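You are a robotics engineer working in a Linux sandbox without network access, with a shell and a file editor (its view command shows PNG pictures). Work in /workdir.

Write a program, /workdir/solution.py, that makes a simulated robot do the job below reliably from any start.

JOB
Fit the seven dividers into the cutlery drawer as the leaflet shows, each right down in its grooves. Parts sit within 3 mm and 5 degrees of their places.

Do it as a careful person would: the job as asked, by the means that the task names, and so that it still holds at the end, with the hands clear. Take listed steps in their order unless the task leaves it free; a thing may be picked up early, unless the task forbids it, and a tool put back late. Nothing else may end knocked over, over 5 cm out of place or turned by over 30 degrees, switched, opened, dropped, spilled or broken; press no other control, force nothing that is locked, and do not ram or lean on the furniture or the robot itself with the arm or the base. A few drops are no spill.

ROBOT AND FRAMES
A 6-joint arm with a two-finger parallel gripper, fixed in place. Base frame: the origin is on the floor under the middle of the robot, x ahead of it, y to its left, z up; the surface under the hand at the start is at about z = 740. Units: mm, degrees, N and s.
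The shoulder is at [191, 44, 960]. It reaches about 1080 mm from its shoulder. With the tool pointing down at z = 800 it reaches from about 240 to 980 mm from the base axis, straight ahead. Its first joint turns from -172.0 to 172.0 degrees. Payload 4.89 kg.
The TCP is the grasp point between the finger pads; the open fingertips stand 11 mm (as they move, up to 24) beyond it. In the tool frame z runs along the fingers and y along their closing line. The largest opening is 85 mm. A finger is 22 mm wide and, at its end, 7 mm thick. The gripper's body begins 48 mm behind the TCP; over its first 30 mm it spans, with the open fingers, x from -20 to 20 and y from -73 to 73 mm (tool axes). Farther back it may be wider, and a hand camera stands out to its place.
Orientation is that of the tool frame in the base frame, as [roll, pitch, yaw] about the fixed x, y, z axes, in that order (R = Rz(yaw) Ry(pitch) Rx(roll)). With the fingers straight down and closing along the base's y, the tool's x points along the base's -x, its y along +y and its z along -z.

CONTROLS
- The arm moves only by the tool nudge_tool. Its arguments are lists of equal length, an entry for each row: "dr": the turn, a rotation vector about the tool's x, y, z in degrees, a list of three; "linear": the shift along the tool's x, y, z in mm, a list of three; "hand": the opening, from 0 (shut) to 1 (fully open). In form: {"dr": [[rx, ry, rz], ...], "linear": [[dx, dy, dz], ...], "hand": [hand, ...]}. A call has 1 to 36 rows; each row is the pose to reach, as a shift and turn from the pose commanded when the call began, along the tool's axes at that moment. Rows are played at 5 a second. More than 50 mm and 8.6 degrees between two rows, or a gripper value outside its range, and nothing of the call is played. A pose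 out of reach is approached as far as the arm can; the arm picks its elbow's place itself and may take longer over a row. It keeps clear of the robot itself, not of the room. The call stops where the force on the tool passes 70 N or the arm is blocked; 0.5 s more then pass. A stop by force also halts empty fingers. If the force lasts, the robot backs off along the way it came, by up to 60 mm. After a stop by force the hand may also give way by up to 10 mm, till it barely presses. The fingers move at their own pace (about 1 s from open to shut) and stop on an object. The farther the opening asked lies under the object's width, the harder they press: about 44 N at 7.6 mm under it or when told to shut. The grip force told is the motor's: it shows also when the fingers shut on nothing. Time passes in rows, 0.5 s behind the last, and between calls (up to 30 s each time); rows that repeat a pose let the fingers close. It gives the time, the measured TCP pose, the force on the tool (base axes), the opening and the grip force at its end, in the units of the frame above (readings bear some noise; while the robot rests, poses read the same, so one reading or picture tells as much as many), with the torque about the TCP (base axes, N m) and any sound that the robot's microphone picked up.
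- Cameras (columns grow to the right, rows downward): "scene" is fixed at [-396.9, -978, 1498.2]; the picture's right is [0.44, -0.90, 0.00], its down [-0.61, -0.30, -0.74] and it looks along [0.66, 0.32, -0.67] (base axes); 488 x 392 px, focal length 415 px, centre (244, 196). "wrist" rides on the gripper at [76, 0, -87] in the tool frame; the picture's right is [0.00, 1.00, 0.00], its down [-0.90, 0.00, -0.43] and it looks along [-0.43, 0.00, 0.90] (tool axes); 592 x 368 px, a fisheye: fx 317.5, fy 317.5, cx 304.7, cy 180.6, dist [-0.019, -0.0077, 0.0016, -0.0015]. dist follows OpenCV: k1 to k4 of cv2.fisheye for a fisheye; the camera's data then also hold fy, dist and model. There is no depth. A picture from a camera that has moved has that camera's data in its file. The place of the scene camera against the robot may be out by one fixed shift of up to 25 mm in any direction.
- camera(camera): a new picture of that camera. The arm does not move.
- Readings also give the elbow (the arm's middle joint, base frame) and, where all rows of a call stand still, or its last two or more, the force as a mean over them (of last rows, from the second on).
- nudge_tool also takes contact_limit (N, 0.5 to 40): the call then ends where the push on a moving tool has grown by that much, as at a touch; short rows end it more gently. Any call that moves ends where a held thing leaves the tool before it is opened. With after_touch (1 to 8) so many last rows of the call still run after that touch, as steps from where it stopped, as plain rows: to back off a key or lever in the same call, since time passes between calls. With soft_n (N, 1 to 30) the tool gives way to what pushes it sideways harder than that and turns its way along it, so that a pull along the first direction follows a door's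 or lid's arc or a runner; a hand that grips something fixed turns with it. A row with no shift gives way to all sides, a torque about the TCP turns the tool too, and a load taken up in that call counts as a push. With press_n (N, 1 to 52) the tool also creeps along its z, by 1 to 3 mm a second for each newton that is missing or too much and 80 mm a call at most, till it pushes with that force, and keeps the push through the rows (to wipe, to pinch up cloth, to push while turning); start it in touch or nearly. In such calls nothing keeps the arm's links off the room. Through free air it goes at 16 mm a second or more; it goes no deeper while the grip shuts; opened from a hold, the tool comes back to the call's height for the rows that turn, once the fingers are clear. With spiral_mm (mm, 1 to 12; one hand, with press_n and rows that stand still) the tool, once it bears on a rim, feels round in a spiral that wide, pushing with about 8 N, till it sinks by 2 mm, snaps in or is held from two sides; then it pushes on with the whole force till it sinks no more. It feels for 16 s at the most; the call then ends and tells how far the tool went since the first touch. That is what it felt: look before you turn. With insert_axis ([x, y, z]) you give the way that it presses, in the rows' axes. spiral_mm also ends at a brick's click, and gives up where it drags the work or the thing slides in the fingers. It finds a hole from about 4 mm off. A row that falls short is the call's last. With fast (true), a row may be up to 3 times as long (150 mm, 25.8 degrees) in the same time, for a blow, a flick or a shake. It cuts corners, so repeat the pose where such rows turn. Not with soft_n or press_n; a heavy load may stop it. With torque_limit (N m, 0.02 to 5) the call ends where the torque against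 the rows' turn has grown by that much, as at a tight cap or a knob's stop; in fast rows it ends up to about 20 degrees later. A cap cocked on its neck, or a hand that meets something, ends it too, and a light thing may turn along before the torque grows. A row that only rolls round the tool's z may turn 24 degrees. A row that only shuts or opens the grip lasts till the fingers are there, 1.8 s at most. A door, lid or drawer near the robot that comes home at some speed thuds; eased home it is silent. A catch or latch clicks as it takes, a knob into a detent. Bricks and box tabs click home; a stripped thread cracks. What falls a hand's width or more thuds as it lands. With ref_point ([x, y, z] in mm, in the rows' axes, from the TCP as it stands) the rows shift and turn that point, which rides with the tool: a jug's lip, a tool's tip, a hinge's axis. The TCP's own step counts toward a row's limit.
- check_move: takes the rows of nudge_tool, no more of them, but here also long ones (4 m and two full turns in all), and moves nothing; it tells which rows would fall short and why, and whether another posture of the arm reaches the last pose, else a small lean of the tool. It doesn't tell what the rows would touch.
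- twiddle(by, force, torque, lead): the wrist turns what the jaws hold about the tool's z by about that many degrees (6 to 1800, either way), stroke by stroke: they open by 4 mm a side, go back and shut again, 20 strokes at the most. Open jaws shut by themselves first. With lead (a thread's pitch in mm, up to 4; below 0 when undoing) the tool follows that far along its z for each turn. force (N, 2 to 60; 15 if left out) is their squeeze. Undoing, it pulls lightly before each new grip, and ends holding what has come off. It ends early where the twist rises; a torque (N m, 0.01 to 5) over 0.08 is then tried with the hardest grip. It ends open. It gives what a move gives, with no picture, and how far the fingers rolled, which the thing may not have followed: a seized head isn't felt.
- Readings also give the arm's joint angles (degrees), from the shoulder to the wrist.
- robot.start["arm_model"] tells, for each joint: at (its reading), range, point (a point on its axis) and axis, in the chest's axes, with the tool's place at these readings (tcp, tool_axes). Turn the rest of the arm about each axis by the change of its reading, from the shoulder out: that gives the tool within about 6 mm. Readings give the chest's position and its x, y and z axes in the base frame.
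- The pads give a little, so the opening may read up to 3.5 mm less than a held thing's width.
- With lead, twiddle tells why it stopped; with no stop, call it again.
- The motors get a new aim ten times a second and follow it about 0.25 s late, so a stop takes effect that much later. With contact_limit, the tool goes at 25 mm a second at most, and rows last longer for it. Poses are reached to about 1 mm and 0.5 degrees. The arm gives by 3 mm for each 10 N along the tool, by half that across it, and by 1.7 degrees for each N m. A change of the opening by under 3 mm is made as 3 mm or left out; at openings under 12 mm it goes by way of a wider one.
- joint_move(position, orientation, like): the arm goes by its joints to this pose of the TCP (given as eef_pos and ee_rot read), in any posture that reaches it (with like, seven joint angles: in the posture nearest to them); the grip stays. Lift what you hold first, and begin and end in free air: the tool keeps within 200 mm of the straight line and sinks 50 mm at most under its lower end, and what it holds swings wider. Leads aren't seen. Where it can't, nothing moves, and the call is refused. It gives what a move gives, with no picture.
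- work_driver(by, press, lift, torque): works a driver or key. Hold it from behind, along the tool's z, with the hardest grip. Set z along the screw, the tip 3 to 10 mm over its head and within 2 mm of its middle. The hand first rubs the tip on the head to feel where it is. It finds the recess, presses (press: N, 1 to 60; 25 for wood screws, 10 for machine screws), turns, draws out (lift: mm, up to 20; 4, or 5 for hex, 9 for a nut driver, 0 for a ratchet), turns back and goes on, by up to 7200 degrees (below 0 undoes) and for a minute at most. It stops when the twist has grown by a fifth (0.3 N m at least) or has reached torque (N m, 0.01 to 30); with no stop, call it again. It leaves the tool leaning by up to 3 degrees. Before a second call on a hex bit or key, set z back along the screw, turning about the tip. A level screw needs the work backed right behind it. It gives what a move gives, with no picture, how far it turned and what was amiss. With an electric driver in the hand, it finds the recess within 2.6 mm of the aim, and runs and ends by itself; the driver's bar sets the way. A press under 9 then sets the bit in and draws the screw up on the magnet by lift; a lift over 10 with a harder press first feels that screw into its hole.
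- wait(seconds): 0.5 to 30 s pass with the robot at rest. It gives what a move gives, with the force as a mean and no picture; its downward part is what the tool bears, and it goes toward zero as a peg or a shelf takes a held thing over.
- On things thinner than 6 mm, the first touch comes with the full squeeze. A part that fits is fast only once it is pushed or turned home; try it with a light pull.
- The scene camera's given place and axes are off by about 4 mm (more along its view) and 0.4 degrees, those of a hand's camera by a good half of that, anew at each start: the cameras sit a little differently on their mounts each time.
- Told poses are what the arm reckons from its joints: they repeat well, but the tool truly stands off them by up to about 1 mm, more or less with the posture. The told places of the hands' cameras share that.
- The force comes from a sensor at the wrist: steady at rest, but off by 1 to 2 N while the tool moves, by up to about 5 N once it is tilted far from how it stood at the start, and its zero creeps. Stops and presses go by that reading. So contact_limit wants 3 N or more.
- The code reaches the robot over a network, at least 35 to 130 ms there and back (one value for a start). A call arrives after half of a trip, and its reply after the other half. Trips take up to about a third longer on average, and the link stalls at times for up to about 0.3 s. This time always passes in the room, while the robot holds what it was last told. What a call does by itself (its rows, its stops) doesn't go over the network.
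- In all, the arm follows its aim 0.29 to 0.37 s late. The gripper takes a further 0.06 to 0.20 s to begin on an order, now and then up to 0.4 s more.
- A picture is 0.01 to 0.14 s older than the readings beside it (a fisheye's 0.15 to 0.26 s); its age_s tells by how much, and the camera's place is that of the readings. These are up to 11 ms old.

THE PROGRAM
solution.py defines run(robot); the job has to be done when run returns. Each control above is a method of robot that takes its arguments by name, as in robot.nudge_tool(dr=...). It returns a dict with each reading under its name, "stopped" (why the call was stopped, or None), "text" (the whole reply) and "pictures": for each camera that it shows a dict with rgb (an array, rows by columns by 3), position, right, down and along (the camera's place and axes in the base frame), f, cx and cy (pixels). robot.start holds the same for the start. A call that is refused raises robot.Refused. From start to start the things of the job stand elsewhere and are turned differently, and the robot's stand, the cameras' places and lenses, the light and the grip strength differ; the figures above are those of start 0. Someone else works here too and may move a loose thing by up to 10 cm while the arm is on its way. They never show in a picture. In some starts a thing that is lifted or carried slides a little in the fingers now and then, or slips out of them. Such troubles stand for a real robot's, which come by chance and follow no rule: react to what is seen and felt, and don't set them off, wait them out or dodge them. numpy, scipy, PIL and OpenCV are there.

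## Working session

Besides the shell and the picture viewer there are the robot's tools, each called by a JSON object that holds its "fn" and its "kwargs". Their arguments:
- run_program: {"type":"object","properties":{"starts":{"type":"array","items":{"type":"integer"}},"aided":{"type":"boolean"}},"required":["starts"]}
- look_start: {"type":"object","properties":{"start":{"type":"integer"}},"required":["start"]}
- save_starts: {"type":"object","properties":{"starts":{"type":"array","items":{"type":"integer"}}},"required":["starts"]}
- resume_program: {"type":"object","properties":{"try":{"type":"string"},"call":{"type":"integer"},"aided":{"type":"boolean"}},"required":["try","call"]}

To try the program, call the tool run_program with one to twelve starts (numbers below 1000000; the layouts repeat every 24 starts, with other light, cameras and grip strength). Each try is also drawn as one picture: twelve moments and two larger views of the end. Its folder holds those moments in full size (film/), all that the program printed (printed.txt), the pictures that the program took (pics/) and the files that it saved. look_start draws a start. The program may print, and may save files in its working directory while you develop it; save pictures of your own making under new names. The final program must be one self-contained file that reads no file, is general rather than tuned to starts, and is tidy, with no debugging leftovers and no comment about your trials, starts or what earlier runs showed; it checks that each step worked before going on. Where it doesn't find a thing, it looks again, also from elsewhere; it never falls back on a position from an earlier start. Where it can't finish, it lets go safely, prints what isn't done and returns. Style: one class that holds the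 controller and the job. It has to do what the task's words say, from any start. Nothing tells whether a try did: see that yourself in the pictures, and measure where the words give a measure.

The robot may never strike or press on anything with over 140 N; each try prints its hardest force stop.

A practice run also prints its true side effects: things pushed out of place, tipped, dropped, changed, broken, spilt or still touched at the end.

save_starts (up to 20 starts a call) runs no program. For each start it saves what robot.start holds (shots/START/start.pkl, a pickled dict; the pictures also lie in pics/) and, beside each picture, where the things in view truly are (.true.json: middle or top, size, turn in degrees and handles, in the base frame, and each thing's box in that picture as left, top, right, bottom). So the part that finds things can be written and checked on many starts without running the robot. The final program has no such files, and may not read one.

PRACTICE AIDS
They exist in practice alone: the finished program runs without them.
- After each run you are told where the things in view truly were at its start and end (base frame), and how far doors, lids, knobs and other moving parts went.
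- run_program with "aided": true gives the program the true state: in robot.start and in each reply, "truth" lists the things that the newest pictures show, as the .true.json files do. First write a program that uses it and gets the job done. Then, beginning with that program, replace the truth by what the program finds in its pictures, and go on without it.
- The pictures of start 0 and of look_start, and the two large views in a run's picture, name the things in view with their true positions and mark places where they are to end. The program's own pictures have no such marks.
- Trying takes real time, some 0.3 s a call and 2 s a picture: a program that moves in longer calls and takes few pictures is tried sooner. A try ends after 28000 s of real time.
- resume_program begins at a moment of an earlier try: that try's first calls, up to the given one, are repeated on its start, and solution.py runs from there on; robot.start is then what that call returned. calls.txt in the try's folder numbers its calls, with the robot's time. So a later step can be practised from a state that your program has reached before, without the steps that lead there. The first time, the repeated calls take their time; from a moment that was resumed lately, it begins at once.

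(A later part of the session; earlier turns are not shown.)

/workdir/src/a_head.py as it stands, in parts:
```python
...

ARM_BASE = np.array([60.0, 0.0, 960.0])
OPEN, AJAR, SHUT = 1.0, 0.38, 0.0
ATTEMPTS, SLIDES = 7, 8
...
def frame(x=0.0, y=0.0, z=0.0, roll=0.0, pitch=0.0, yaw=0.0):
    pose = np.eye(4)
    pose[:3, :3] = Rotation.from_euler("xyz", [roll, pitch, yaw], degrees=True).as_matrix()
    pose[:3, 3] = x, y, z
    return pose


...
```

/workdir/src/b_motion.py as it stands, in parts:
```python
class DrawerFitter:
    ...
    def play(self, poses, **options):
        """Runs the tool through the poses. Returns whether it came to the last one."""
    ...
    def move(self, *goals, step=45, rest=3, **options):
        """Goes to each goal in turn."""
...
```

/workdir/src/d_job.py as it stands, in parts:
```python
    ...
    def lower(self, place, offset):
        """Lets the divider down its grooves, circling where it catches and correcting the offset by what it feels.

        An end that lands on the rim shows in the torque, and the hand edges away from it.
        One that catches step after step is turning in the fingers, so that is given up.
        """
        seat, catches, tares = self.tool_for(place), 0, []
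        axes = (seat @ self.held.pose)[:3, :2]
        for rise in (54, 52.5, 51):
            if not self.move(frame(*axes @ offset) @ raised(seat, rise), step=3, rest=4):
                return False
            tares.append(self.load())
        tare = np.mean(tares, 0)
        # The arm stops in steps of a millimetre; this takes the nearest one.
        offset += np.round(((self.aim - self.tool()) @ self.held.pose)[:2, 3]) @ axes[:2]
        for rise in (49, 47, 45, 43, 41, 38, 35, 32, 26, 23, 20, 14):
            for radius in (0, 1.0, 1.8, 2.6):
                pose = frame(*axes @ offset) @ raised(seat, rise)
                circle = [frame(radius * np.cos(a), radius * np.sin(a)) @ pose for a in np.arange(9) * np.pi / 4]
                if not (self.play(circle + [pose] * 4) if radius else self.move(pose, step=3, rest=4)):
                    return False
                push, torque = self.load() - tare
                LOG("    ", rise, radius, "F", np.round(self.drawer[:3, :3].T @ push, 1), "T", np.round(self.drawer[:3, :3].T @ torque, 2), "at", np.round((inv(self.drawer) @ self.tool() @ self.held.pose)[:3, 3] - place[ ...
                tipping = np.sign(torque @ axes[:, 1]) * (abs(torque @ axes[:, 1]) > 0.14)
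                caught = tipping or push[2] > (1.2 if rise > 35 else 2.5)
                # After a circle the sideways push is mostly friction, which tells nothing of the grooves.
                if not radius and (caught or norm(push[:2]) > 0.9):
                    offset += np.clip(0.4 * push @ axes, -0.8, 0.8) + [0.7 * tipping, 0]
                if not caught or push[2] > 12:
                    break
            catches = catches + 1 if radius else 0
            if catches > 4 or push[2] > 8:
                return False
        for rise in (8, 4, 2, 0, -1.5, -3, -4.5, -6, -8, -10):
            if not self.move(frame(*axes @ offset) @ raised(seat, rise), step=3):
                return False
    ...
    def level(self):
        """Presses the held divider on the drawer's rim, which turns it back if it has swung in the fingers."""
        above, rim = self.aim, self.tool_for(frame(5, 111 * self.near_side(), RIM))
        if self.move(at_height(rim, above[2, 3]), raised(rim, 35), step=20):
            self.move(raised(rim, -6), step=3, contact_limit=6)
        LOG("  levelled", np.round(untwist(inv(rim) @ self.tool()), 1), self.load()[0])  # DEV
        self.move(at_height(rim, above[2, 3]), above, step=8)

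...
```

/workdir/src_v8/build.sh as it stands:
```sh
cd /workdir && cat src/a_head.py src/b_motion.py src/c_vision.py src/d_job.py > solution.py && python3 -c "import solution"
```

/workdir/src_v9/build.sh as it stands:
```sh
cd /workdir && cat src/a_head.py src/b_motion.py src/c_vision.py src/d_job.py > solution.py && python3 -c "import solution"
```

```bash
cd /workdir && awk '/===== error/{p=0} /===== error 0 -1.5 0 variant [01]|===== error -4.5 1 0 variant 0|===== error -4.5 -2 0 variant 1/{p=1} p' runs/046_start5/log.txt | grep -E "^     |=====" | cut -c1-100
```

```text
===== error 0 -1.5 0 variant 0
     49 0 F [-0.4  0.   0.7] T [-0.   -0.04 -0.  ] at [ 0.   0.5 49. ]
     47 0 F [-0.6  0.2  0.4] T [ 0.   -0.01 -0.01] at [-0.3  0.4 46.6]
     45 0 F [-0.5  0.   3.4] T [-0.03 -0.02 -0.  ] at [-0.2  0.5 46.6]
     45 1.2 F [-1.1 -0.   5.3] T [-0.03 -0.05 -0.01] at [-0.3  0.5 46.6]
     45 2.2 F [-0.1 -1.4  6.2] T [-0.11 -0.08  0.05] at [-0.1 -0.7 46.8]
     45 3.2 F [-1.5 -2.5  6.5] T [-0.17  0.   -0.  ] at [-0.2 -1.4 46.7]
     43 0 F [-2.  -3.7  8.8] T [-0.2   0.06 -0.01] at [-0.2 -1.4 46.7]
     43 1.2 F [ 0.5 -1.7  8. ] T [-0.1   0.06 -0.  ] at [-0.2 -1.2 46.7]
     43 2.2 F [ 0.5 -1.1  7.9] T [-0.13  0.05 -0.  ] at [-0.2 -1.1 46.7]
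     43 3.2 F [ 0.2 -1.   7.6] T [-0.12  0.01  0.01] at [-0.3 -1.3 46.7]
     41 0 F [-0.4 -2.8 12. ] T [-0.18 -0.03 -0.01] at [-0.3 -1.1 46.7]
     41 1.2 F [ 0.4  1.  11.1] T [-0.04  0.02 -0.03] at [-0.4 -1.2 46.7]
     41 2.2 F [ 0.7  1.6 12.1] T [-0.07  0.06 -0.01] at [-0.4 -1.2 46.6]
===== error 0 -1.5 0 variant 1
     49 0 F [ 0.  -0.1  0.6] T [-0.  0. -0.] at [-0.2 -0.2 48.6]
     47 0 F [1.1 0.3 1.2] T [-0.01  0.15  0.01] at [-0.2 -0.2 46.9]
     47 2.2 F [-1.9 -0.6  0.4] T [ 0.   -0.09 -0.1 ] at [ 0.7 -0.4 46.6]
     45 0 F [-2.5 -0.5  0.8] T [ 0.02 -0.21 -0.06] at [ 0.5 -0.5 44.7]
     45 2.2 F [ 1.8 -0.5  0.3] T [-0.07 -0.25  0.07] at [ 0.1 -1.4 44.6]
     45 3.2 F [ 3.5 -0.3 -0.1] T [ 0.05 -0.08 -0.  ] at [ 0.  -0.8 44.4]
     43 0 F [ 2.7 -0.6  2.5] T [ 0.06 -0.09  0.02] at [-0.  -0.4 44.2]
     43 2.2 F [-1.3 -0.5  0.7] T [-0.01 -0.24 -0.02] at [-0.2 -1.1 42.7]
     43 3.2 F [ 1.1  0.1 -0.5] T [-0.   -0.04  0.02] at [-0.2 -0.9 42.3]
     41 0 F [-0.2  0.1  2.7] T [-0.05 -0.13 -0.02] at [-0.1 -0.8 41.8]
     41 2.2 F [-0.2  0.2  0.2] T [-0.02 -0.04 -0.  ] at [-0.3 -0.8 40.6]
     38 0 F [-1.  0.  1.] T [ 0.   -0.31 -0.04] at [ 0.1 -0.8 38.3]
     38 2.2 F [1.7 0.3 0.2] T [-0.14 -0.26  0.01] at [-0.2 -1.1 38.1]
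     38 3.2 F [ 2.9  0.2 -0.4] T [-0.05 -0.07 -0.01] at [-0.1 -1.2 38. ]
===== error -4.5 1 0 variant 0
     49 0 F [-0.8  0.1 -0.1] T [-0.01 -0.11  0.01] at [-0.   0.3 48.7]
     47 0 F [-0.6  0.1 -0.2] T [-0.02 -0.05 -0.01] at [ 0.1  0.3 46.9]
     45 0 F [-1.  -0.2  3.1] T [ 0.01 -0.05 -0.  ] at [ 0.1  0.5 46.7]
     45 1.2 F [-0.   1.   4.1] T [ 0.03  0.04 -0.05] at [-0.1 -0.1 46.7]
     45 2.2 F [ 1.8 -0.7  0.7] T [-0.01  0.14  0.11] at [-0.5 -0.6 45.5]
     43 0 F [ 1.7 -0.5  1.6] T [-0.01  0.23  0.08] at [-0.1 -0.8 43.5]
     43 1.2 F [-2.9 -0.6  1.4] T [-0.04  0.11  0.09] at [-0.1 -0.8 43.5]
     43 2.2 F [-3.7  0.6  0.5] T [-0.04 -0.05  0.09] at [ 0.1 -0.5 43.4]
     41 0 F [-4.5 -1.3  4.4] T [-0.16  0.02  0.05] at [ 0.1 -0.3 43.1]
     41 1.2 F [-2.2 -2.3  3.3] T [-0.14  0.15  0.05] at [-0.1 -1.7 42.1]
     41 2.2 F [ 0.2 -0.1 -0.1] T [-0.12 -0.01 -0.08] at [ 0.6 -1.5 40.9]
     38 0 F [ 2.4 -1.5  1.7] T [-0.14  0.24 -0.06] at [ 0.6 -1.2 39.5]
     38 1.2 F [0.1 0.8 0. ] T [-0.05  0.13 -0.05] at [ 1.7 -2.  37.9]
     35 0 F [0.4 0.5 1. ] T [-0.03  0.19 -0.03] at [ 2.2 -1.9 35.5]
     35 1.2 F [-0.3  0.4 -1.1] T [-0.01 -0.02 -0.03] at [ 3.2 -1.8 34.7]
===== error -4.5 -2 0 variant 1
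     49 0 F [ 0.5  0.3 -0.2] T [-0.05  0.06  0.  ] at [-0.2  0.3 48.9]
     47 0 F [ 0.2 -0.   0.3] T [-0.01  0.01  0.  ] at [-0.2  0.3 46.9]
     45 0 F [-0.5 -0.8  4.5] T [-0.05 -0.02 -0.02] at [-0.1  0.3 46.5]
     45 2.2 F [0.4 0.4 1. ] T [-0.05  0.24 -0.04] at [-0.2 -0.6 45.1]
     45 3.2 F [-0.6 -0.8 -0.4] T [ 0.14 -0.   -0.02] at [ 0.1 -0.3 44.7]
     43 0 F [-0.1 -0.6  0.7] T [ 0.08  0.04 -0.03] at [ 0.3 -0.3 43.2]
     41 0 F [-0.2 -1.   3.8] T [ 0.06  0.14 -0.03] at [-0.1 -0.2 42.7]
     41 2.2 F [-0.2 -0.3  0.9] T [ 0.1   0.14 -0.04] at [-0.5 -1.3 41.1]
     41 3.2 F [-0.3 -0.1  1. ] T [-0.01  0.    0.  ] at [-0.3 -1.1 40.8]
     38 0 F [ 0.2 -0.6  2.3] T [ 0.07  0.19 -0.04] at [-0.5 -1.4 38.3]
     38 2.2 F [-1.6 -0.9 -0.7] T [ 0.04  0.06 -0.12] at [ 0.3 -1.2 38.1]
     35 0 F [-0.4 -0.1  1.1] T [ 0.1   0.21 -0.08] at [ 0.1 -1.  35.5]
     35 2.2 F [-4.7 -1.3  2.1] T [-0.03  0.1  -0.11] at [ 0.2 -1.7 35.2]
     32 0 F [-3.1 -0.5  4.7] T [-0.06  0.27 -0.04] at [ 0.2 -1.1 33.6]
     32 2.2 F [-6.3 -0.3  4. ] T [ 0.    0.19 -0.18] at [ 0.1 -1.6 32.8]
     32 3.2 F [-5.4 -1.7  2. ] T [ 0.03  0.12 -0.14] at [ 0.3 -1.5 32.5]
     26 0 F [-7.1 -0.2  7.9] T [-0.03  0.34 -0.09] at [ 0.1 -1.1 29.5]
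     26 2.2 F [-7.6  1.4  5.7] T [ 0.04  0.26 -0.1 ] at [ 0.  -1.  28.3]
     26 3.2 F [-7.  -2.4  3.9] T [-0.    0.22 -0.09] at [ 0.2 -2.5 27.6]
```

```bash
cd /workdir && python3 - <<'E'
p='src/d_job.py'; s=open(p).read()
s=s.replace('''        """Lets the divider down its grooves, circling where it catches and correcting the offset by what it feels.
''','''        """Lets the divider down its grooves, feeling about where it catches and correcting the offset as it goes.
''')
s=s.replace('''        axes = (seat @ self.held.pose)[:3, :2]
''','''        axes, turn = (seat @ self.held.pose)[:3, :2], np.arange(9) * np.pi / 4
        loop = np.c_[np.cos(turn), np.sin(turn)] * FEELING[self.held.kind] @ axes.T
''')
s=s.replace('''                circle = [frame(radius * np.cos(a), radius * np.sin(a)) @ pose for a in np.arange(9) * np.pi / 4]
                if not (self.play(circle + [pose] * 4) if radius else self.move(pose, step=3, rest=4)):
''','''                feeling = [frame(*radius * point) @ pose for point in loop] + [pose] * 4
                if not (self.play(feeling) if radius else self.move(pose, step=3, rest=4)):
''')
s=s.replace("# After a circle the","# After a loop the")
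s=s.replace("offset += np.clip(0.4 * push @ axes, -0.8, 0.8) + [0.7 * tipping, 0]","offset += np.clip(push @ axes * [0.3, 0.4], -0.8, 0.8) + [tipping, 0]")
open(p,'w').write(s)
p='src/a_head.py'; s=open(p).read()
s=s.replace('''
ARM_BASE = ''','''# How far each feels along and across itself for its grooves; feeling along would take a long one's other end out.
FEELING = {"long": (0, 1.3), "cross": (1, 1), "short": (1, 1)}

ARM_BASE = ''',1)
open(p,'w').write(s)
E
sh src/build.sh; sed -n 26,36p src/a_head.py; grep -n "def lower" -A45 src/d_job.py | grep -v DEV | cut -d- -f2- | head -48; cp -r src src_v10
```

```text
           ("short", -130, 73.6, 90), ("short", -10, 73.6, 90), ("short", -70, 0, 90), ("short", -130, -73.6, 90)]

# The ways round that look different, and where along each divider the fingers have room, the best first.
WAYS = {"drawer": (0, 180), "long": (0, 180), "cross": (0,), "short": (0,)}
GRIP_POINTS = {"long": (10, 10, 25, -30, 40, -45, 95, -95), "cross": (70, -70, 80, -80), "short": (0,)}
# How far each feels along and across itself for its grooves; feeling along would take a long one's other end out.
FEELING = {"long": (0, 1.3), "cross": (1, 1), "short": (1, 1)}

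ARM_BASE = np.array([60.0, 0.0, 960.0])
OPEN, AJAR, SHUT = 1.0, 0.38, 0.0
ATTEMPTS, SLIDES = 7, 8
266:    def lower(self, place, offset):
        """Lets the divider down its grooves, feeling about where it catches and correcting the offset as it goes.

        An end that lands on the rim shows in the torque, and the hand edges away from it.
        One that catches step after step is turning in the fingers, so that is given up.
        """
        seat, catches, tares = self.tool_for(place), 0, []
        axes, turn = (seat @ self.held.pose)[:3, :2], np.arange(9) * np.pi / 4
        loop = np.c_[np.cos(turn), np.sin(turn)] * FEELING[self.held.kind] @ axes.T
        for rise in (54, 52.5, 51):
            if not self.move(frame(*axes @ offset) @ raised(seat, rise), step=3, rest=4):
                return False
            tares.append(self.load())
        tare = np.mean(tares, 0)
        # The arm stops in steps of a millimetre; this takes the nearest one.
        offset += np.round(((self.aim - self.tool()) @ self.held.pose)[:2, 3]) @ axes[:2]
        for rise in (49, 47, 45, 43, 41, 38, 35, 32, 26, 23, 20, 14):
            for radius in (0, 1.0, 1.8, 2.6):
                pose = frame(*axes @ offset) @ raised(seat, rise)
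                feeling = [frame(*radius * point) @ pose for point in loop] + [pose] * 4
                if not (self.play(feeling) if radius else self.move(pose, step=3, rest=4)):
                    return False
                push, torque = self.load() - tare
                tipping = np.sign(torque @ axes[:, 1]) * (abs(torque @ axes[:, 1]) > 0.14)
                caught = tipping or push[2] > (1.2 if rise > 35 else 2.5)
                # After a loop the sideways push is mostly friction, which tells nothing of the grooves.
                if not radius and (caught or norm(push[:2]) > 0.9):
                    offset += np.clip(push @ axes * [0.3, 0.4], -0.8, 0.8) + [tipping, 0]
                if not caught or push[2] > 12:
                    break
            catches = catches + 1 if radius else 0
            if catches > 4 or push[2] > 8:
                return False
        for rise in (8, 4, 2, 0, -1.5, -3, -4.5, -6, -8, -10):
            if not self.move(frame(*axes @ offset) @ raised(seat, rise), step=3):
                return False
            if (self.load() - tare)[0, 2] > 6:
                break
        return True

    def level(self):
        """Presses the held divider on the drawer's rim, which turns it back if it has swung in the fingers."""
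        above, rim = self.aim, self.tool_for(frame(5, 111 * self.near_side(), RIM))
        if self.move(at_height(rim, above[2, 3]), raised(rim, 35), step=20):
```

{"fn": "run_program", "kwargs": {"starts": [172,173,174,175,176,177,178,179,180,181,182,183]}}

```text
start 172: the program ran to its end; ended at 652 s after 345 calls; force stops 0; side effects: none; picture: runs/047_start172/film.png
truly, at the start (base frame, mm): cutlery drawer middle [247.0, -558.0, 787.0], turned 43.0 degrees; long divider middle [74.0, -823.0, 769.0], turned -49.0 degrees; long divider middle [38.0, -855.0, 769.0], turned -49.0 degrees; cross divider middle [-62.0, -869.0, 769.0], turned -134.0 degrees; short divider middle [435.0, -209.0, 769.0], turned -154.0 degrees; short divider middle [483.0, -308.0, 769.0], turned -154.0 degrees; short divider middle [387.0, -233.0, 769.0], turned -154.0 degrees; short divider middle [434.0, -332.0, 769.0], turned -154.0 degrees; divider rack middle [56.0, -839.0, 749.0], turned -139.0 degrees
truly, at the end (base frame, mm): cutlery drawer middle [247.0, -558.0, 787.0], turned 43.0 degrees; long divider middle [241.0, -512.0, 775.0], turned 43.0 degrees; long divider middle [292.0, -566.0, 775.0], turned 43.0 degrees; cross divider middle [317.0, -491.0, 775.0], turned -137.0 degrees; short divider middle [208.0, -493.0, 775.0], turned -136.0 degrees; short divider middle [222.0, -682.0, 775.0], turned -137.0 degrees; short divider middle [121.0, -575.0, 775.0], turned -136.0 degrees; short divider middle [216.0, -587.0, 775.0], turned -137.0 degrees; leaflet middle [532.0, -818.0, 873.0], turned -138.0 degrees

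start 173: the program ran to its end; ended at 646 s after 347 calls; force stops 0; side effects: none; picture: runs/047_start173/film.png
truly, at the start (base frame, mm): cutlery drawer middle [402.0, -572.0, 787.0], turned -130.0 degrees; long divider middle [222.0, -803.0, 769.0], turned -47.0 degrees; long divider middle [186.0, -835.0, 769.0], turned -47.0 degrees; cross divider middle [102.0, -889.0, 769.0], turned -137.0 degrees; short divider middle [702.0, -334.0, 769.0], turned -146.0 degrees; short divider middle [763.0, -426.0, 769.0], turned -146.0 degrees; short divider middle [657.0, -364.0, 769.0], turned -146.0 degrees; short divider middle [718.0, -456.0, 769.0], turned -146.0 degrees
truly, at the end (base frame, mm): cutlery drawer middle [402.0, -572.0, 787.0], turned -130.0 degrees; long divider middle [413.0, -615.0, 775.0], turned -130.0 degrees; long divider middle [357.0, -568.0, 775.0], turned -130.0 degrees; cross divider middle [339.0, -644.0, 775.0], turned -130.0 degrees; short divider middle [447.0, -631.0, 775.0], turned -130.0 degrees; short divider middle [412.0, -445.0, 775.0], turned -130.0 degrees; short divider middle [525.0, -539.0, 775.0], turned -130.0 degrees; short divider middle [430.0, -538.0, 775.0], turned -129.0 degrees; divider rack middle [710.0, -395.0, 749.0], turned -146.0 degrees

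start 174: the program ran to its end; ended at 628 s after 350 calls; force stops 0; side effects: none; picture: runs/047_start174/film.png
truly, at the start (base frame, mm): cutlery drawer middle [245.0, -590.0, 787.0], turned -129.0 degrees; long divider middle [153.0, -889.0, 769.0], turned -44.0 degrees; long divider middle [120.0, -923.0, 769.0], turned -44.0 degrees; cross divider middle [12.0, -917.0, 769.0], turned -135.0 degrees; short divider middle [491.0, -318.0, 769.0], turned -123.0 degrees; short divider middle [583.0, -378.0, 769.0], turned -123.0 degrees; short divider middle [462.0, -363.0, 769.0], turned -123.0 degrees; short divider middle [554.0, -423.0, 769.0], turned -123.0 degrees; divider rack middle [522.0, -371.0, 749.0], turned -123.0 degrees
truly, at the end (base frame, mm): cutlery drawer middle [245.0, -590.0, 787.0], turned -129.0 degrees; long divider middle [257.0, -634.0, 775.0], turned -129.0 degrees; long divider middle [200.0, -587.0, 775.0], turned -129.0 degrees; cross divider middle [184.0, -663.0, 775.0], turned -129.0 degrees; short divider middle [368.0, -556.0, 775.0], turned -129.0 degrees; short divider middle [273.0, -556.0, 775.0], turned -130.0 degrees; short divider middle [291.0, -649.0, 775.0], turned -129.0 degrees; short divider middle [254.0, -463.0, 775.0], turned -130.0 degrees; divider rack middle [522.0, -371.0, 749.0], turned -123.0 degrees

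start 175: the program ran to its end; ended at 637 s after 339 calls; force stops 0; side effects: none; picture: runs/047_start175/film.png
truly, at the start (base frame, mm): cutlery drawer middle [282.0, -456.0, 787.0], turned -135.0 degrees; long divider middle [126.0, -727.0, 769.0], turned -46.0 degrees; long divider middle [91.0, -761.0, 769.0], turned -46.0 degrees; cross divider middle [-19.0, -838.0, 769.0], turned -165.0 degrees; short divider middle [564.0, -264.0, 769.0], turned -142.0 degrees; short divider middle [633.0, -350.0, 769.0], turned -142.0 degrees; short divider middle [522.0, -297.0, 769.0], turned -142.0 degrees; short divider middle [590.0, -384.0, 769.0], turned -142.0 degrees; divider rack middle [577.0, -324.0, 749.0], turned -142.0 degrees
truly, at the end (base frame, mm): cutlery drawer middle [281.0, -455.0, 787.0], turned -135.0 degrees; long divider middle [290.0, -499.0, 775.0], turned -135.0 degrees; long divider middle [237.0, -448.0, 775.0], turned -135.0 degrees; cross divider middle [213.0, -523.0, 775.0], turned -135.0 degrees; short divider middle [322.0, -518.0, 775.0], turned -135.0 degrees; short divider middle [304.0, -331.0, 775.0], turned -135.0 degrees; short divider middle [407.0, -434.0, 775.0], turned -136.0 degrees; short divider middle [314.0, -424.0, 775.0], turned -134.0 degrees; divider rack middle [577.0, -324.0, 749.0], turned -142.0 degrees

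start 176: the program ran to its end; ended at 614 s after 342 calls; force stops 0; side effects: none; picture: runs/047_start176/film.png
truly, at the start (base frame, mm): cutlery drawer middle [443.0, -649.0, 787.0], turned -140.0 degrees; long divider middle [231.0, -848.0, 769.0], turned -45.0 degrees; long divider middle [197.0, -882.0, 769.0], turned -45.0 degrees; cross divider middle [187.0, -990.0, 769.0], turned -126.0 degrees; short divider middle [661.0, -293.0, 769.0], turned -130.0 degrees; short divider middle [745.0, -363.0, 769.0], turned -130.0 degrees; short divider middle [626.0, -334.0, 769.0], turned -130.0 degrees; short divider middle [710.0, -405.0, 769.0], turned -130.0 degrees; divider rack middle [214.0, -865.0, 749.0], turned -135.0 degrees
truly, at the end (base frame, mm): cutlery drawer middle [443.0, -649.0, 787.0], turned -140.0 degrees; long divider middle [447.0, -694.0, 775.0], turned -140.0 degrees; long divider middle [400.0, -637.0, 775.0], turned -140.0 degrees; cross divider middle [370.0, -711.0, 775.0], turned -140.0 degrees; short divider middle [478.0, -716.0, 775.0], turned -140.0 degrees; short divider middle [477.0, -526.0, 775.0], turned -140.0 degrees; short divider middle [571.0, -639.0, 775.0], turned -140.0 degrees; short divider middle [478.0, -621.0, 775.0], turned -140.0 degrees; divider rack middle [686.0, -349.0, 749.0], turned -130.0 degrees; leaflet middle [715.0, -779.0, 873.0], turned -133.0 degrees

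start 177: the program ran to its end; ended at 624 s after 340 calls; force stops 0; side effects: none; picture: runs/047_start177/film.png
truly, at the start (base frame, mm): cutlery drawer middle [283.0, -670.0, 787.0], turned -125.0 degrees; long divider middle [65.0, -870.0, 769.0], turned -51.0 degrees; long divider middle [28.0, -901.0, 769.0], turned -51.0 degrees; cross divider middle [-105.0, -917.0, 769.0], turned -141.0 degrees; short divider middle [500.0, -389.0, 769.0], turned -140.0 degrees; short divider middle [571.0, -472.0, 769.0], turned -140.0 degrees; short divider middle [459.0, -424.0, 769.0], turned -140.0 degrees; short divider middle [530.0, -507.0, 769.0], turned -140.0 degrees; divider rack middle [47.0, -885.0, 749.0], turned -141.0 degrees
truly, at the end (base frame, mm): cutlery drawer middle [283.0, -670.0, 787.0], turned -125.0 degrees; long divider middle [298.0, -712.0, 775.0], turned -125.0 degrees; long divider middle [238.0, -670.0, 775.0], turned -125.0 degrees; cross divider middle [228.0, -748.0, 775.0], turned -125.0 degrees; short divider middle [334.0, -726.0, 775.0], turned -125.0 degrees; short divider middle [284.0, -543.0, 775.0], turned -126.0 degrees; short divider middle [403.0, -628.0, 775.0], turned -126.0 degrees; short divider middle [308.0, -634.0, 775.0], turned -125.0 degrees; divider rack middle [515.0, -448.0, 749.0], turned -140.0 degrees

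start 178: the program ran to its end; ended at 681 s after 358 calls; force stops 0; side effects: none; picture: runs/047_start178/film.png
truly, at the start (base frame, mm): cutlery drawer middle [345.0, -627.0, 787.0], turned 41.0 degrees; long divider middle [147.0, -833.0, 769.0], turned -46.0 degrees; long divider middle [112.0, -866.0, 769.0], turned -46.0 degrees; cross divider middle [-52.0, -859.0, 769.0], turned -104.0 degrees; short divider middle [603.0, -321.0, 769.0], turned -165.0 degrees; short divider middle [632.0, -427.0, 769.0], turned -165.0 degrees; short divider middle [551.0, -335.0, 769.0], turned -165.0 degrees; short divider middle [580.0, -441.0, 769.0], turned -165.0 degrees
truly, at the end (base frame, mm): cutlery drawer middle [345.0, -627.0, 787.0], turned 41.0 degrees; long divider middle [341.0, -581.0, 775.0], turned 41.0 degrees; long divider middle [389.0, -637.0, 775.0], turned 41.0 degrees; cross divider middle [418.0, -564.0, 775.0], turned -139.0 degrees; short divider middle [309.0, -560.0, 775.0], turned -139.0 degrees; short divider middle [314.0, -749.0, 775.0], turned -140.0 degrees; short divider middle [219.0, -638.0, 775.0], turned -139.0 degrees; short divider middle [312.0, -654.0, 775.0], turned -139.0 degrees; leaflet middle [549.0, -862.0, 873.0], turned -140.0 degrees; divider rack middle [130.0, -850.0, 749.0], turned -136.0 degrees

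start 179: the program ran to its end; ended at 639 s after 344 calls; force stops 0; side effects: none; picture: runs/047_start179/film.png
truly, at the start (base frame, mm): cutlery drawer middle [298.0, -647.0, 787.0], turned -133.0 degrees; long divider middle [108.0, -852.0, 769.0], turned -44.0 degrees; long divider middle [74.0, -886.0, 769.0], turned -44.0 degrees; cross divider middle [-10.0, -915.0, 769.0], turned -132.0 degrees; short divider middle [536.0, -304.0, 769.0], turned -151.0 degrees; short divider middle [589.0, -400.0, 769.0], turned -151.0 degrees; short divider middle [489.0, -330.0, 769.0], turned -151.0 degrees; short divider middle [542.0, -426.0, 769.0], turned -151.0 degrees; divider rack middle [91.0, -869.0, 749.0], turned -134.0 degrees
truly, at the end (base frame, mm): cutlery drawer middle [298.0, -647.0, 787.0], turned -133.0 degrees; long divider middle [308.0, -691.0, 775.0], turned -133.0 degrees; long divider middle [253.0, -641.0, 775.0], turned -133.0 degrees; cross divider middle [233.0, -717.0, 775.0], turned -133.0 degrees; short divider middle [341.0, -709.0, 775.0], turned -134.0 degrees; short divider middle [316.0, -521.0, 775.0], turned -133.0 degrees; short divider middle [423.0, -622.0, 775.0], turned -134.0 degrees; short divider middle [329.0, -615.0, 775.0], turned -133.0 degrees; divider rack middle [539.0, -365.0, 749.0], turned -151.0 degrees

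start 180: the program ran to its end; ended at 741 s after 397 calls; force stops 0; side effects: none; picture: runs/047_start180/film.png
truly, at the start (base frame, mm): cutlery drawer middle [385.0, -528.0, 787.0], turned -135.0 degrees; long divider middle [170.0, -754.0, 769.0], turned -49.0 degrees; long divider middle [133.0, -785.0, 769.0], turned -49.0 degrees; cross divider middle [-22.0, -793.0, 769.0], turned -140.0 degrees; short divider middle [570.0, -234.0, 769.0], turned -111.0 degrees; short divider middle [672.0, -273.0, 769.0], turned -111.0 degrees; short divider middle [550.0, -284.0, 769.0], turned -111.0 degrees; short divider middle [653.0, -324.0, 769.0], turned -111.0 degrees; divider rack middle [611.0, -279.0, 749.0], turned -111.0 degrees
truly, at the end (base frame, mm): cutlery drawer middle [386.0, -528.0, 787.0], turned -135.0 degrees; long divider middle [393.0, -573.0, 775.0], turned -135.0 degrees; long divider middle [341.0, -520.0, 775.0], turned -135.0 degrees; cross divider middle [317.0, -595.0, 775.0], turned -135.0 degrees; short divider middle [511.0, -507.0, 775.0], turned -135.0 degrees; short divider middle [417.0, -498.0, 775.0], turned -136.0 degrees; short divider middle [426.0, -591.0, 775.0], turned -135.0 degrees; short divider middle [408.0, -403.0, 775.0], turned -136.0 degrees; divider rack middle [611.0, -279.0, 749.0], turned -111.0 degrees

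start 181: the program ran to its end; ended at 610 s after 345 calls; force stops 0; side effects: none; picture: runs/047_start181/film.png
truly, at the start (base frame, mm): cutlery drawer middle [347.0, -593.0, 787.0], turned -147.0 degrees; long divider middle [101.0, -786.0, 769.0], turned -46.0 degrees; long divider middle [66.0, -820.0, 769.0], turned -46.0 degrees; cross divider middle [8.0, -932.0, 769.0], turned -164.0 degrees; short divider middle [512.0, -216.0, 769.0], turned -152.0 degrees; short divider middle [563.0, -313.0, 769.0], turned -152.0 degrees; short divider middle [465.0, -241.0, 769.0], turned -152.0 degrees; short divider middle [515.0, -338.0, 769.0], turned -152.0 degrees; divider rack middle [83.0, -803.0, 749.0], turned -136.0 degrees
truly, at the end (base frame, mm): cutlery drawer middle [347.0, -593.0, 787.0], turned -147.0 degrees; long divider middle [345.0, -638.0, 775.0], turned -147.0 degrees; long divider middle [305.0, -577.0, 775.0], turned -147.0 degrees; cross divider middle [266.0, -646.0, 775.0], turned -147.0 degrees; short divider middle [373.0, -664.0, 775.0], turned -147.0 degrees; short divider middle [394.0, -475.0, 775.0], turned -147.0 degrees; short divider middle [474.0, -598.0, 775.0], turned -147.0 degrees; short divider middle [384.0, -570.0, 775.0], turned -147.0 degrees; divider rack middle [513.0, -277.0, 749.0], turned -153.0 degrees

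start 182: the program ran to its end; ended at 673 s after 354 calls; force stops 0; side effects: none; picture: runs/047_start182/film.png
truly, at the start (base frame, mm): cutlery drawer middle [238.0, -582.0, 787.0], turned -141.0 degrees; long divider middle [90.0, -834.0, 769.0], turned -48.0 degrees; long divider middle [55.0, -866.0, 769.0], turned -48.0 degrees; cross divider middle [-108.0, -864.0, 769.0], turned -168.0 degrees; short divider middle [535.0, -324.0, 769.0], turned -158.0 degrees; short divider middle [576.0, -426.0, 769.0], turned -158.0 degrees; short divider middle [485.0, -345.0, 769.0], turned -158.0 degrees; short divider middle [526.0, -447.0, 769.0], turned -158.0 degrees
truly, at the end (base frame, mm): cutlery drawer middle [238.0, -582.0, 787.0], turned -141.0 degrees; long divider middle [241.0, -626.0, 775.0], turned -141.0 degrees; long divider middle [195.0, -569.0, 775.0], turned -141.0 degrees; cross divider middle [162.0, -641.0, 775.0], turned -141.0 degrees; short divider middle [271.0, -649.0, 775.0], turned -142.0 degrees; short divider middle [273.0, -459.0, 775.0], turned -141.0 degrees; short divider middle [365.0, -574.0, 775.0], turned -142.0 degrees; short divider middle [273.0, -554.0, 775.0], turned -141.0 degrees; divider rack middle [531.0, -385.0, 749.0], turned -158.0 degrees

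start 183: the program ran to its end; ended at 647 s after 351 calls; force stops 0; side effects: none; picture: runs/047_start183/film.png
truly, at the start (base frame, mm): cutlery drawer middle [330.0, -654.0, 787.0], turned -135.0 degrees; long divider middle [161.0, -872.0, 769.0], turned -47.0 degrees; long divider middle [126.0, -905.0, 769.0], turned -47.0 degrees; cross divider middle [63.0, -1005.0, 769.0], turned -159.0 degrees; short divider middle [532.0, -358.0, 769.0], turned -127.0 degrees; short divider middle [619.0, -424.0, 769.0], turned -127.0 degrees; short divider middle [499.0, -401.0, 769.0], turned -127.0 degrees; short divider middle [586.0, -467.0, 769.0], turned -127.0 degrees; divider rack middle [559.0, -413.0, 749.0], turned -127.0 degrees
truly, at the end (base frame, mm): cutlery drawer middle [330.0, -654.0, 787.0], turned -135.0 degrees; long divider middle [337.0, -698.0, 775.0], turned -135.0 degrees; long divider middle [285.0, -647.0, 775.0], turned -135.0 degrees; cross divider middle [261.0, -722.0, 775.0], turned -135.0 degrees; short divider middle [455.0, -632.0, 775.0], turned -135.0 degrees; short divider middle [361.0, -623.0, 775.0], turned -135.0 degrees; short divider middle [371.0, -717.0, 775.0], turned -135.0 degrees; short divider middle [351.0, -529.0, 775.0], turned -135.0 degrees; divider rack middle [559.0, -413.0, 749.0], turned -127.0 degrees
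```

```bash
cd /workdir; python3 dev/sum.py 047 | cut -c1-200; cat runs/047_*/printed.txt | head; for d in runs/047_*; do awk -v d=$d '/^=====/{k=$2} /^     .* F /{n++} /INSERT FAILED/{printf "%s %s FAIL steps %d\n", d, k, n; n=0} /^  seated/{s=s" "n; n=0} END{print d, s}' $d/log.txt; done
```

```text
172: cal0.88 |L held@17(0.82 0.84 x-0.1 z-5.0 p-0.5) |L w45+ sh(-1.8 -0.6) |C |S w45 |S w49 w47 s5.6 |S held@52(0.89 0.92 x-0.0 z-2.1 p-1.3) w43 |S held@57(0.81 0.69 x-1.8 z-0.1 p-0.0) w43 |F
173: cal0.87 |L w43 |L held@24(0.7 0.41 x-0.6 z-0.1 p-0.0) held@25(0.67 0.37 x0.1 z-0.0 p-0.0) w49+ w43 w41 w38 |C w35+ w32++ |S w43 |S w43 |S |S w43 |F
174: cal0.92 |L w47 |L |C |S held@37(0.69 0.92 x-0.1 z-19.0 p0.0) <TAKE FAILED True True 0> <PUT BACK> <STOP stopped in row 14: the force on the tool changed by as > w45 |S |S w43 |S |F
175: cal0.72 |L w41++ |L |C w45 |S |S held@43(0.77 0.62 x-1.4 z0.0 p0.0) held@45(0.91 0.38 x0.6 z0.1 p-0.8) chk@48 [0.88 0.53] [-0.7 0.2 1.3 -0.7 0.1 1.8] |S w14 chk@55 [0.84 0.84] [0.4 0.8 2.5 0.4 0.
176: cal0.88 |L w45 |L w47 w45 sh(-2.0 -0.9) |C |S w45 |S w45 |S w41 |S |F
177: cal0.90 |L w45 w32 |L w45 |C w47 w20 |S w45 |S w45 |S |S |F
178: cal0.79 |L w47 chk@20 [0.83 0.74] [ 0.6 -0.2 1.1 0.6 -0. 1.8] |L |C |S held@36(0.78 0.54 x-1.8 z-0.1 p-0.0) w45 w43 |S w47++ w45+ w43 w41 sh(-0.7 2.1) |S held@50(0.76 0.69 x-1.6 z0.0 p-0.0) w43++
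179: cal0.90 |L w45 |L w45 w38 sh(-1.8 -0.4) |C |S w45 |S w45 |S w43 w26 |S |F
180: cal0.87 |L w45 |L held@24(0.87 0.87 x-0.1 z-4.4 p-0.7) w43 |C <STOP stopped in row 12: the held thing left the tool; the co> <AGAIN> cal0.85 chk@45 [0.23 0.45] [ 0.2 -0.2 -0.6 0.2 0. -1.5] <RECOV
181: cal0.89 |L w45 |L w45 |C |S w45 |S |S chk@55 [0.92 0.8 ] [ 0.5 -0.4 1.8 0.5 -0.4 1.7] |S w47 w45 w43 chk@62 [0.9 0.78] [-0.3 0.5 1.9 -0.3 0.4 1.8] |F chk@64 [0.89 0.83] [-0.4 0.2 1.8 -0.4 0.7 1.3
182: cal0.88 |L w41 sh(2.1 -0.8) |L w43 sh(2.7 -0.7) |C w45++ w23++ sh(2.0 1.4) |S w43 w26+ |S w45 |S w43+ |S held@57(0.73 0.92 x-1.5 z0.0 p-0.0) w45++ w41 |F
183: cal0.89 |L w45 |L w45++ w43 |C |S |S held@45(0.91 0.69 x0.7 z-1.6 p-0.1) w49 s4.0 |S held@51(0.83 0.62 x0.1 z-21.5 p-0.2) <TAKE FAILED True True 0> <PUT BACK> <STOP stopped in row 15: the force o
runs/047_start172  12 14 12 13 14 13 13
runs/047_start173  13 17 17 13 13 12 13
runs/047_start174  13 12 12 13 12 13 12
runs/047_start175  15 12 13 12 12 13 13
runs/047_start176  13 14 12 13 13 13 12
runs/047_start177  14 13 14 13 13 12 12
runs/047_start178  13 12 12 14 19 16 12
runs/047_start179  13 14 12 13 13 14 12
runs/047_start180  13 13 12 12 13 12 12
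runs/047_start181  13 13 12 13 12 12 15
runs/047_start182  13 13 18 15 13 14 16
runs/047_start183  13 16 12 12 13 12 12
```

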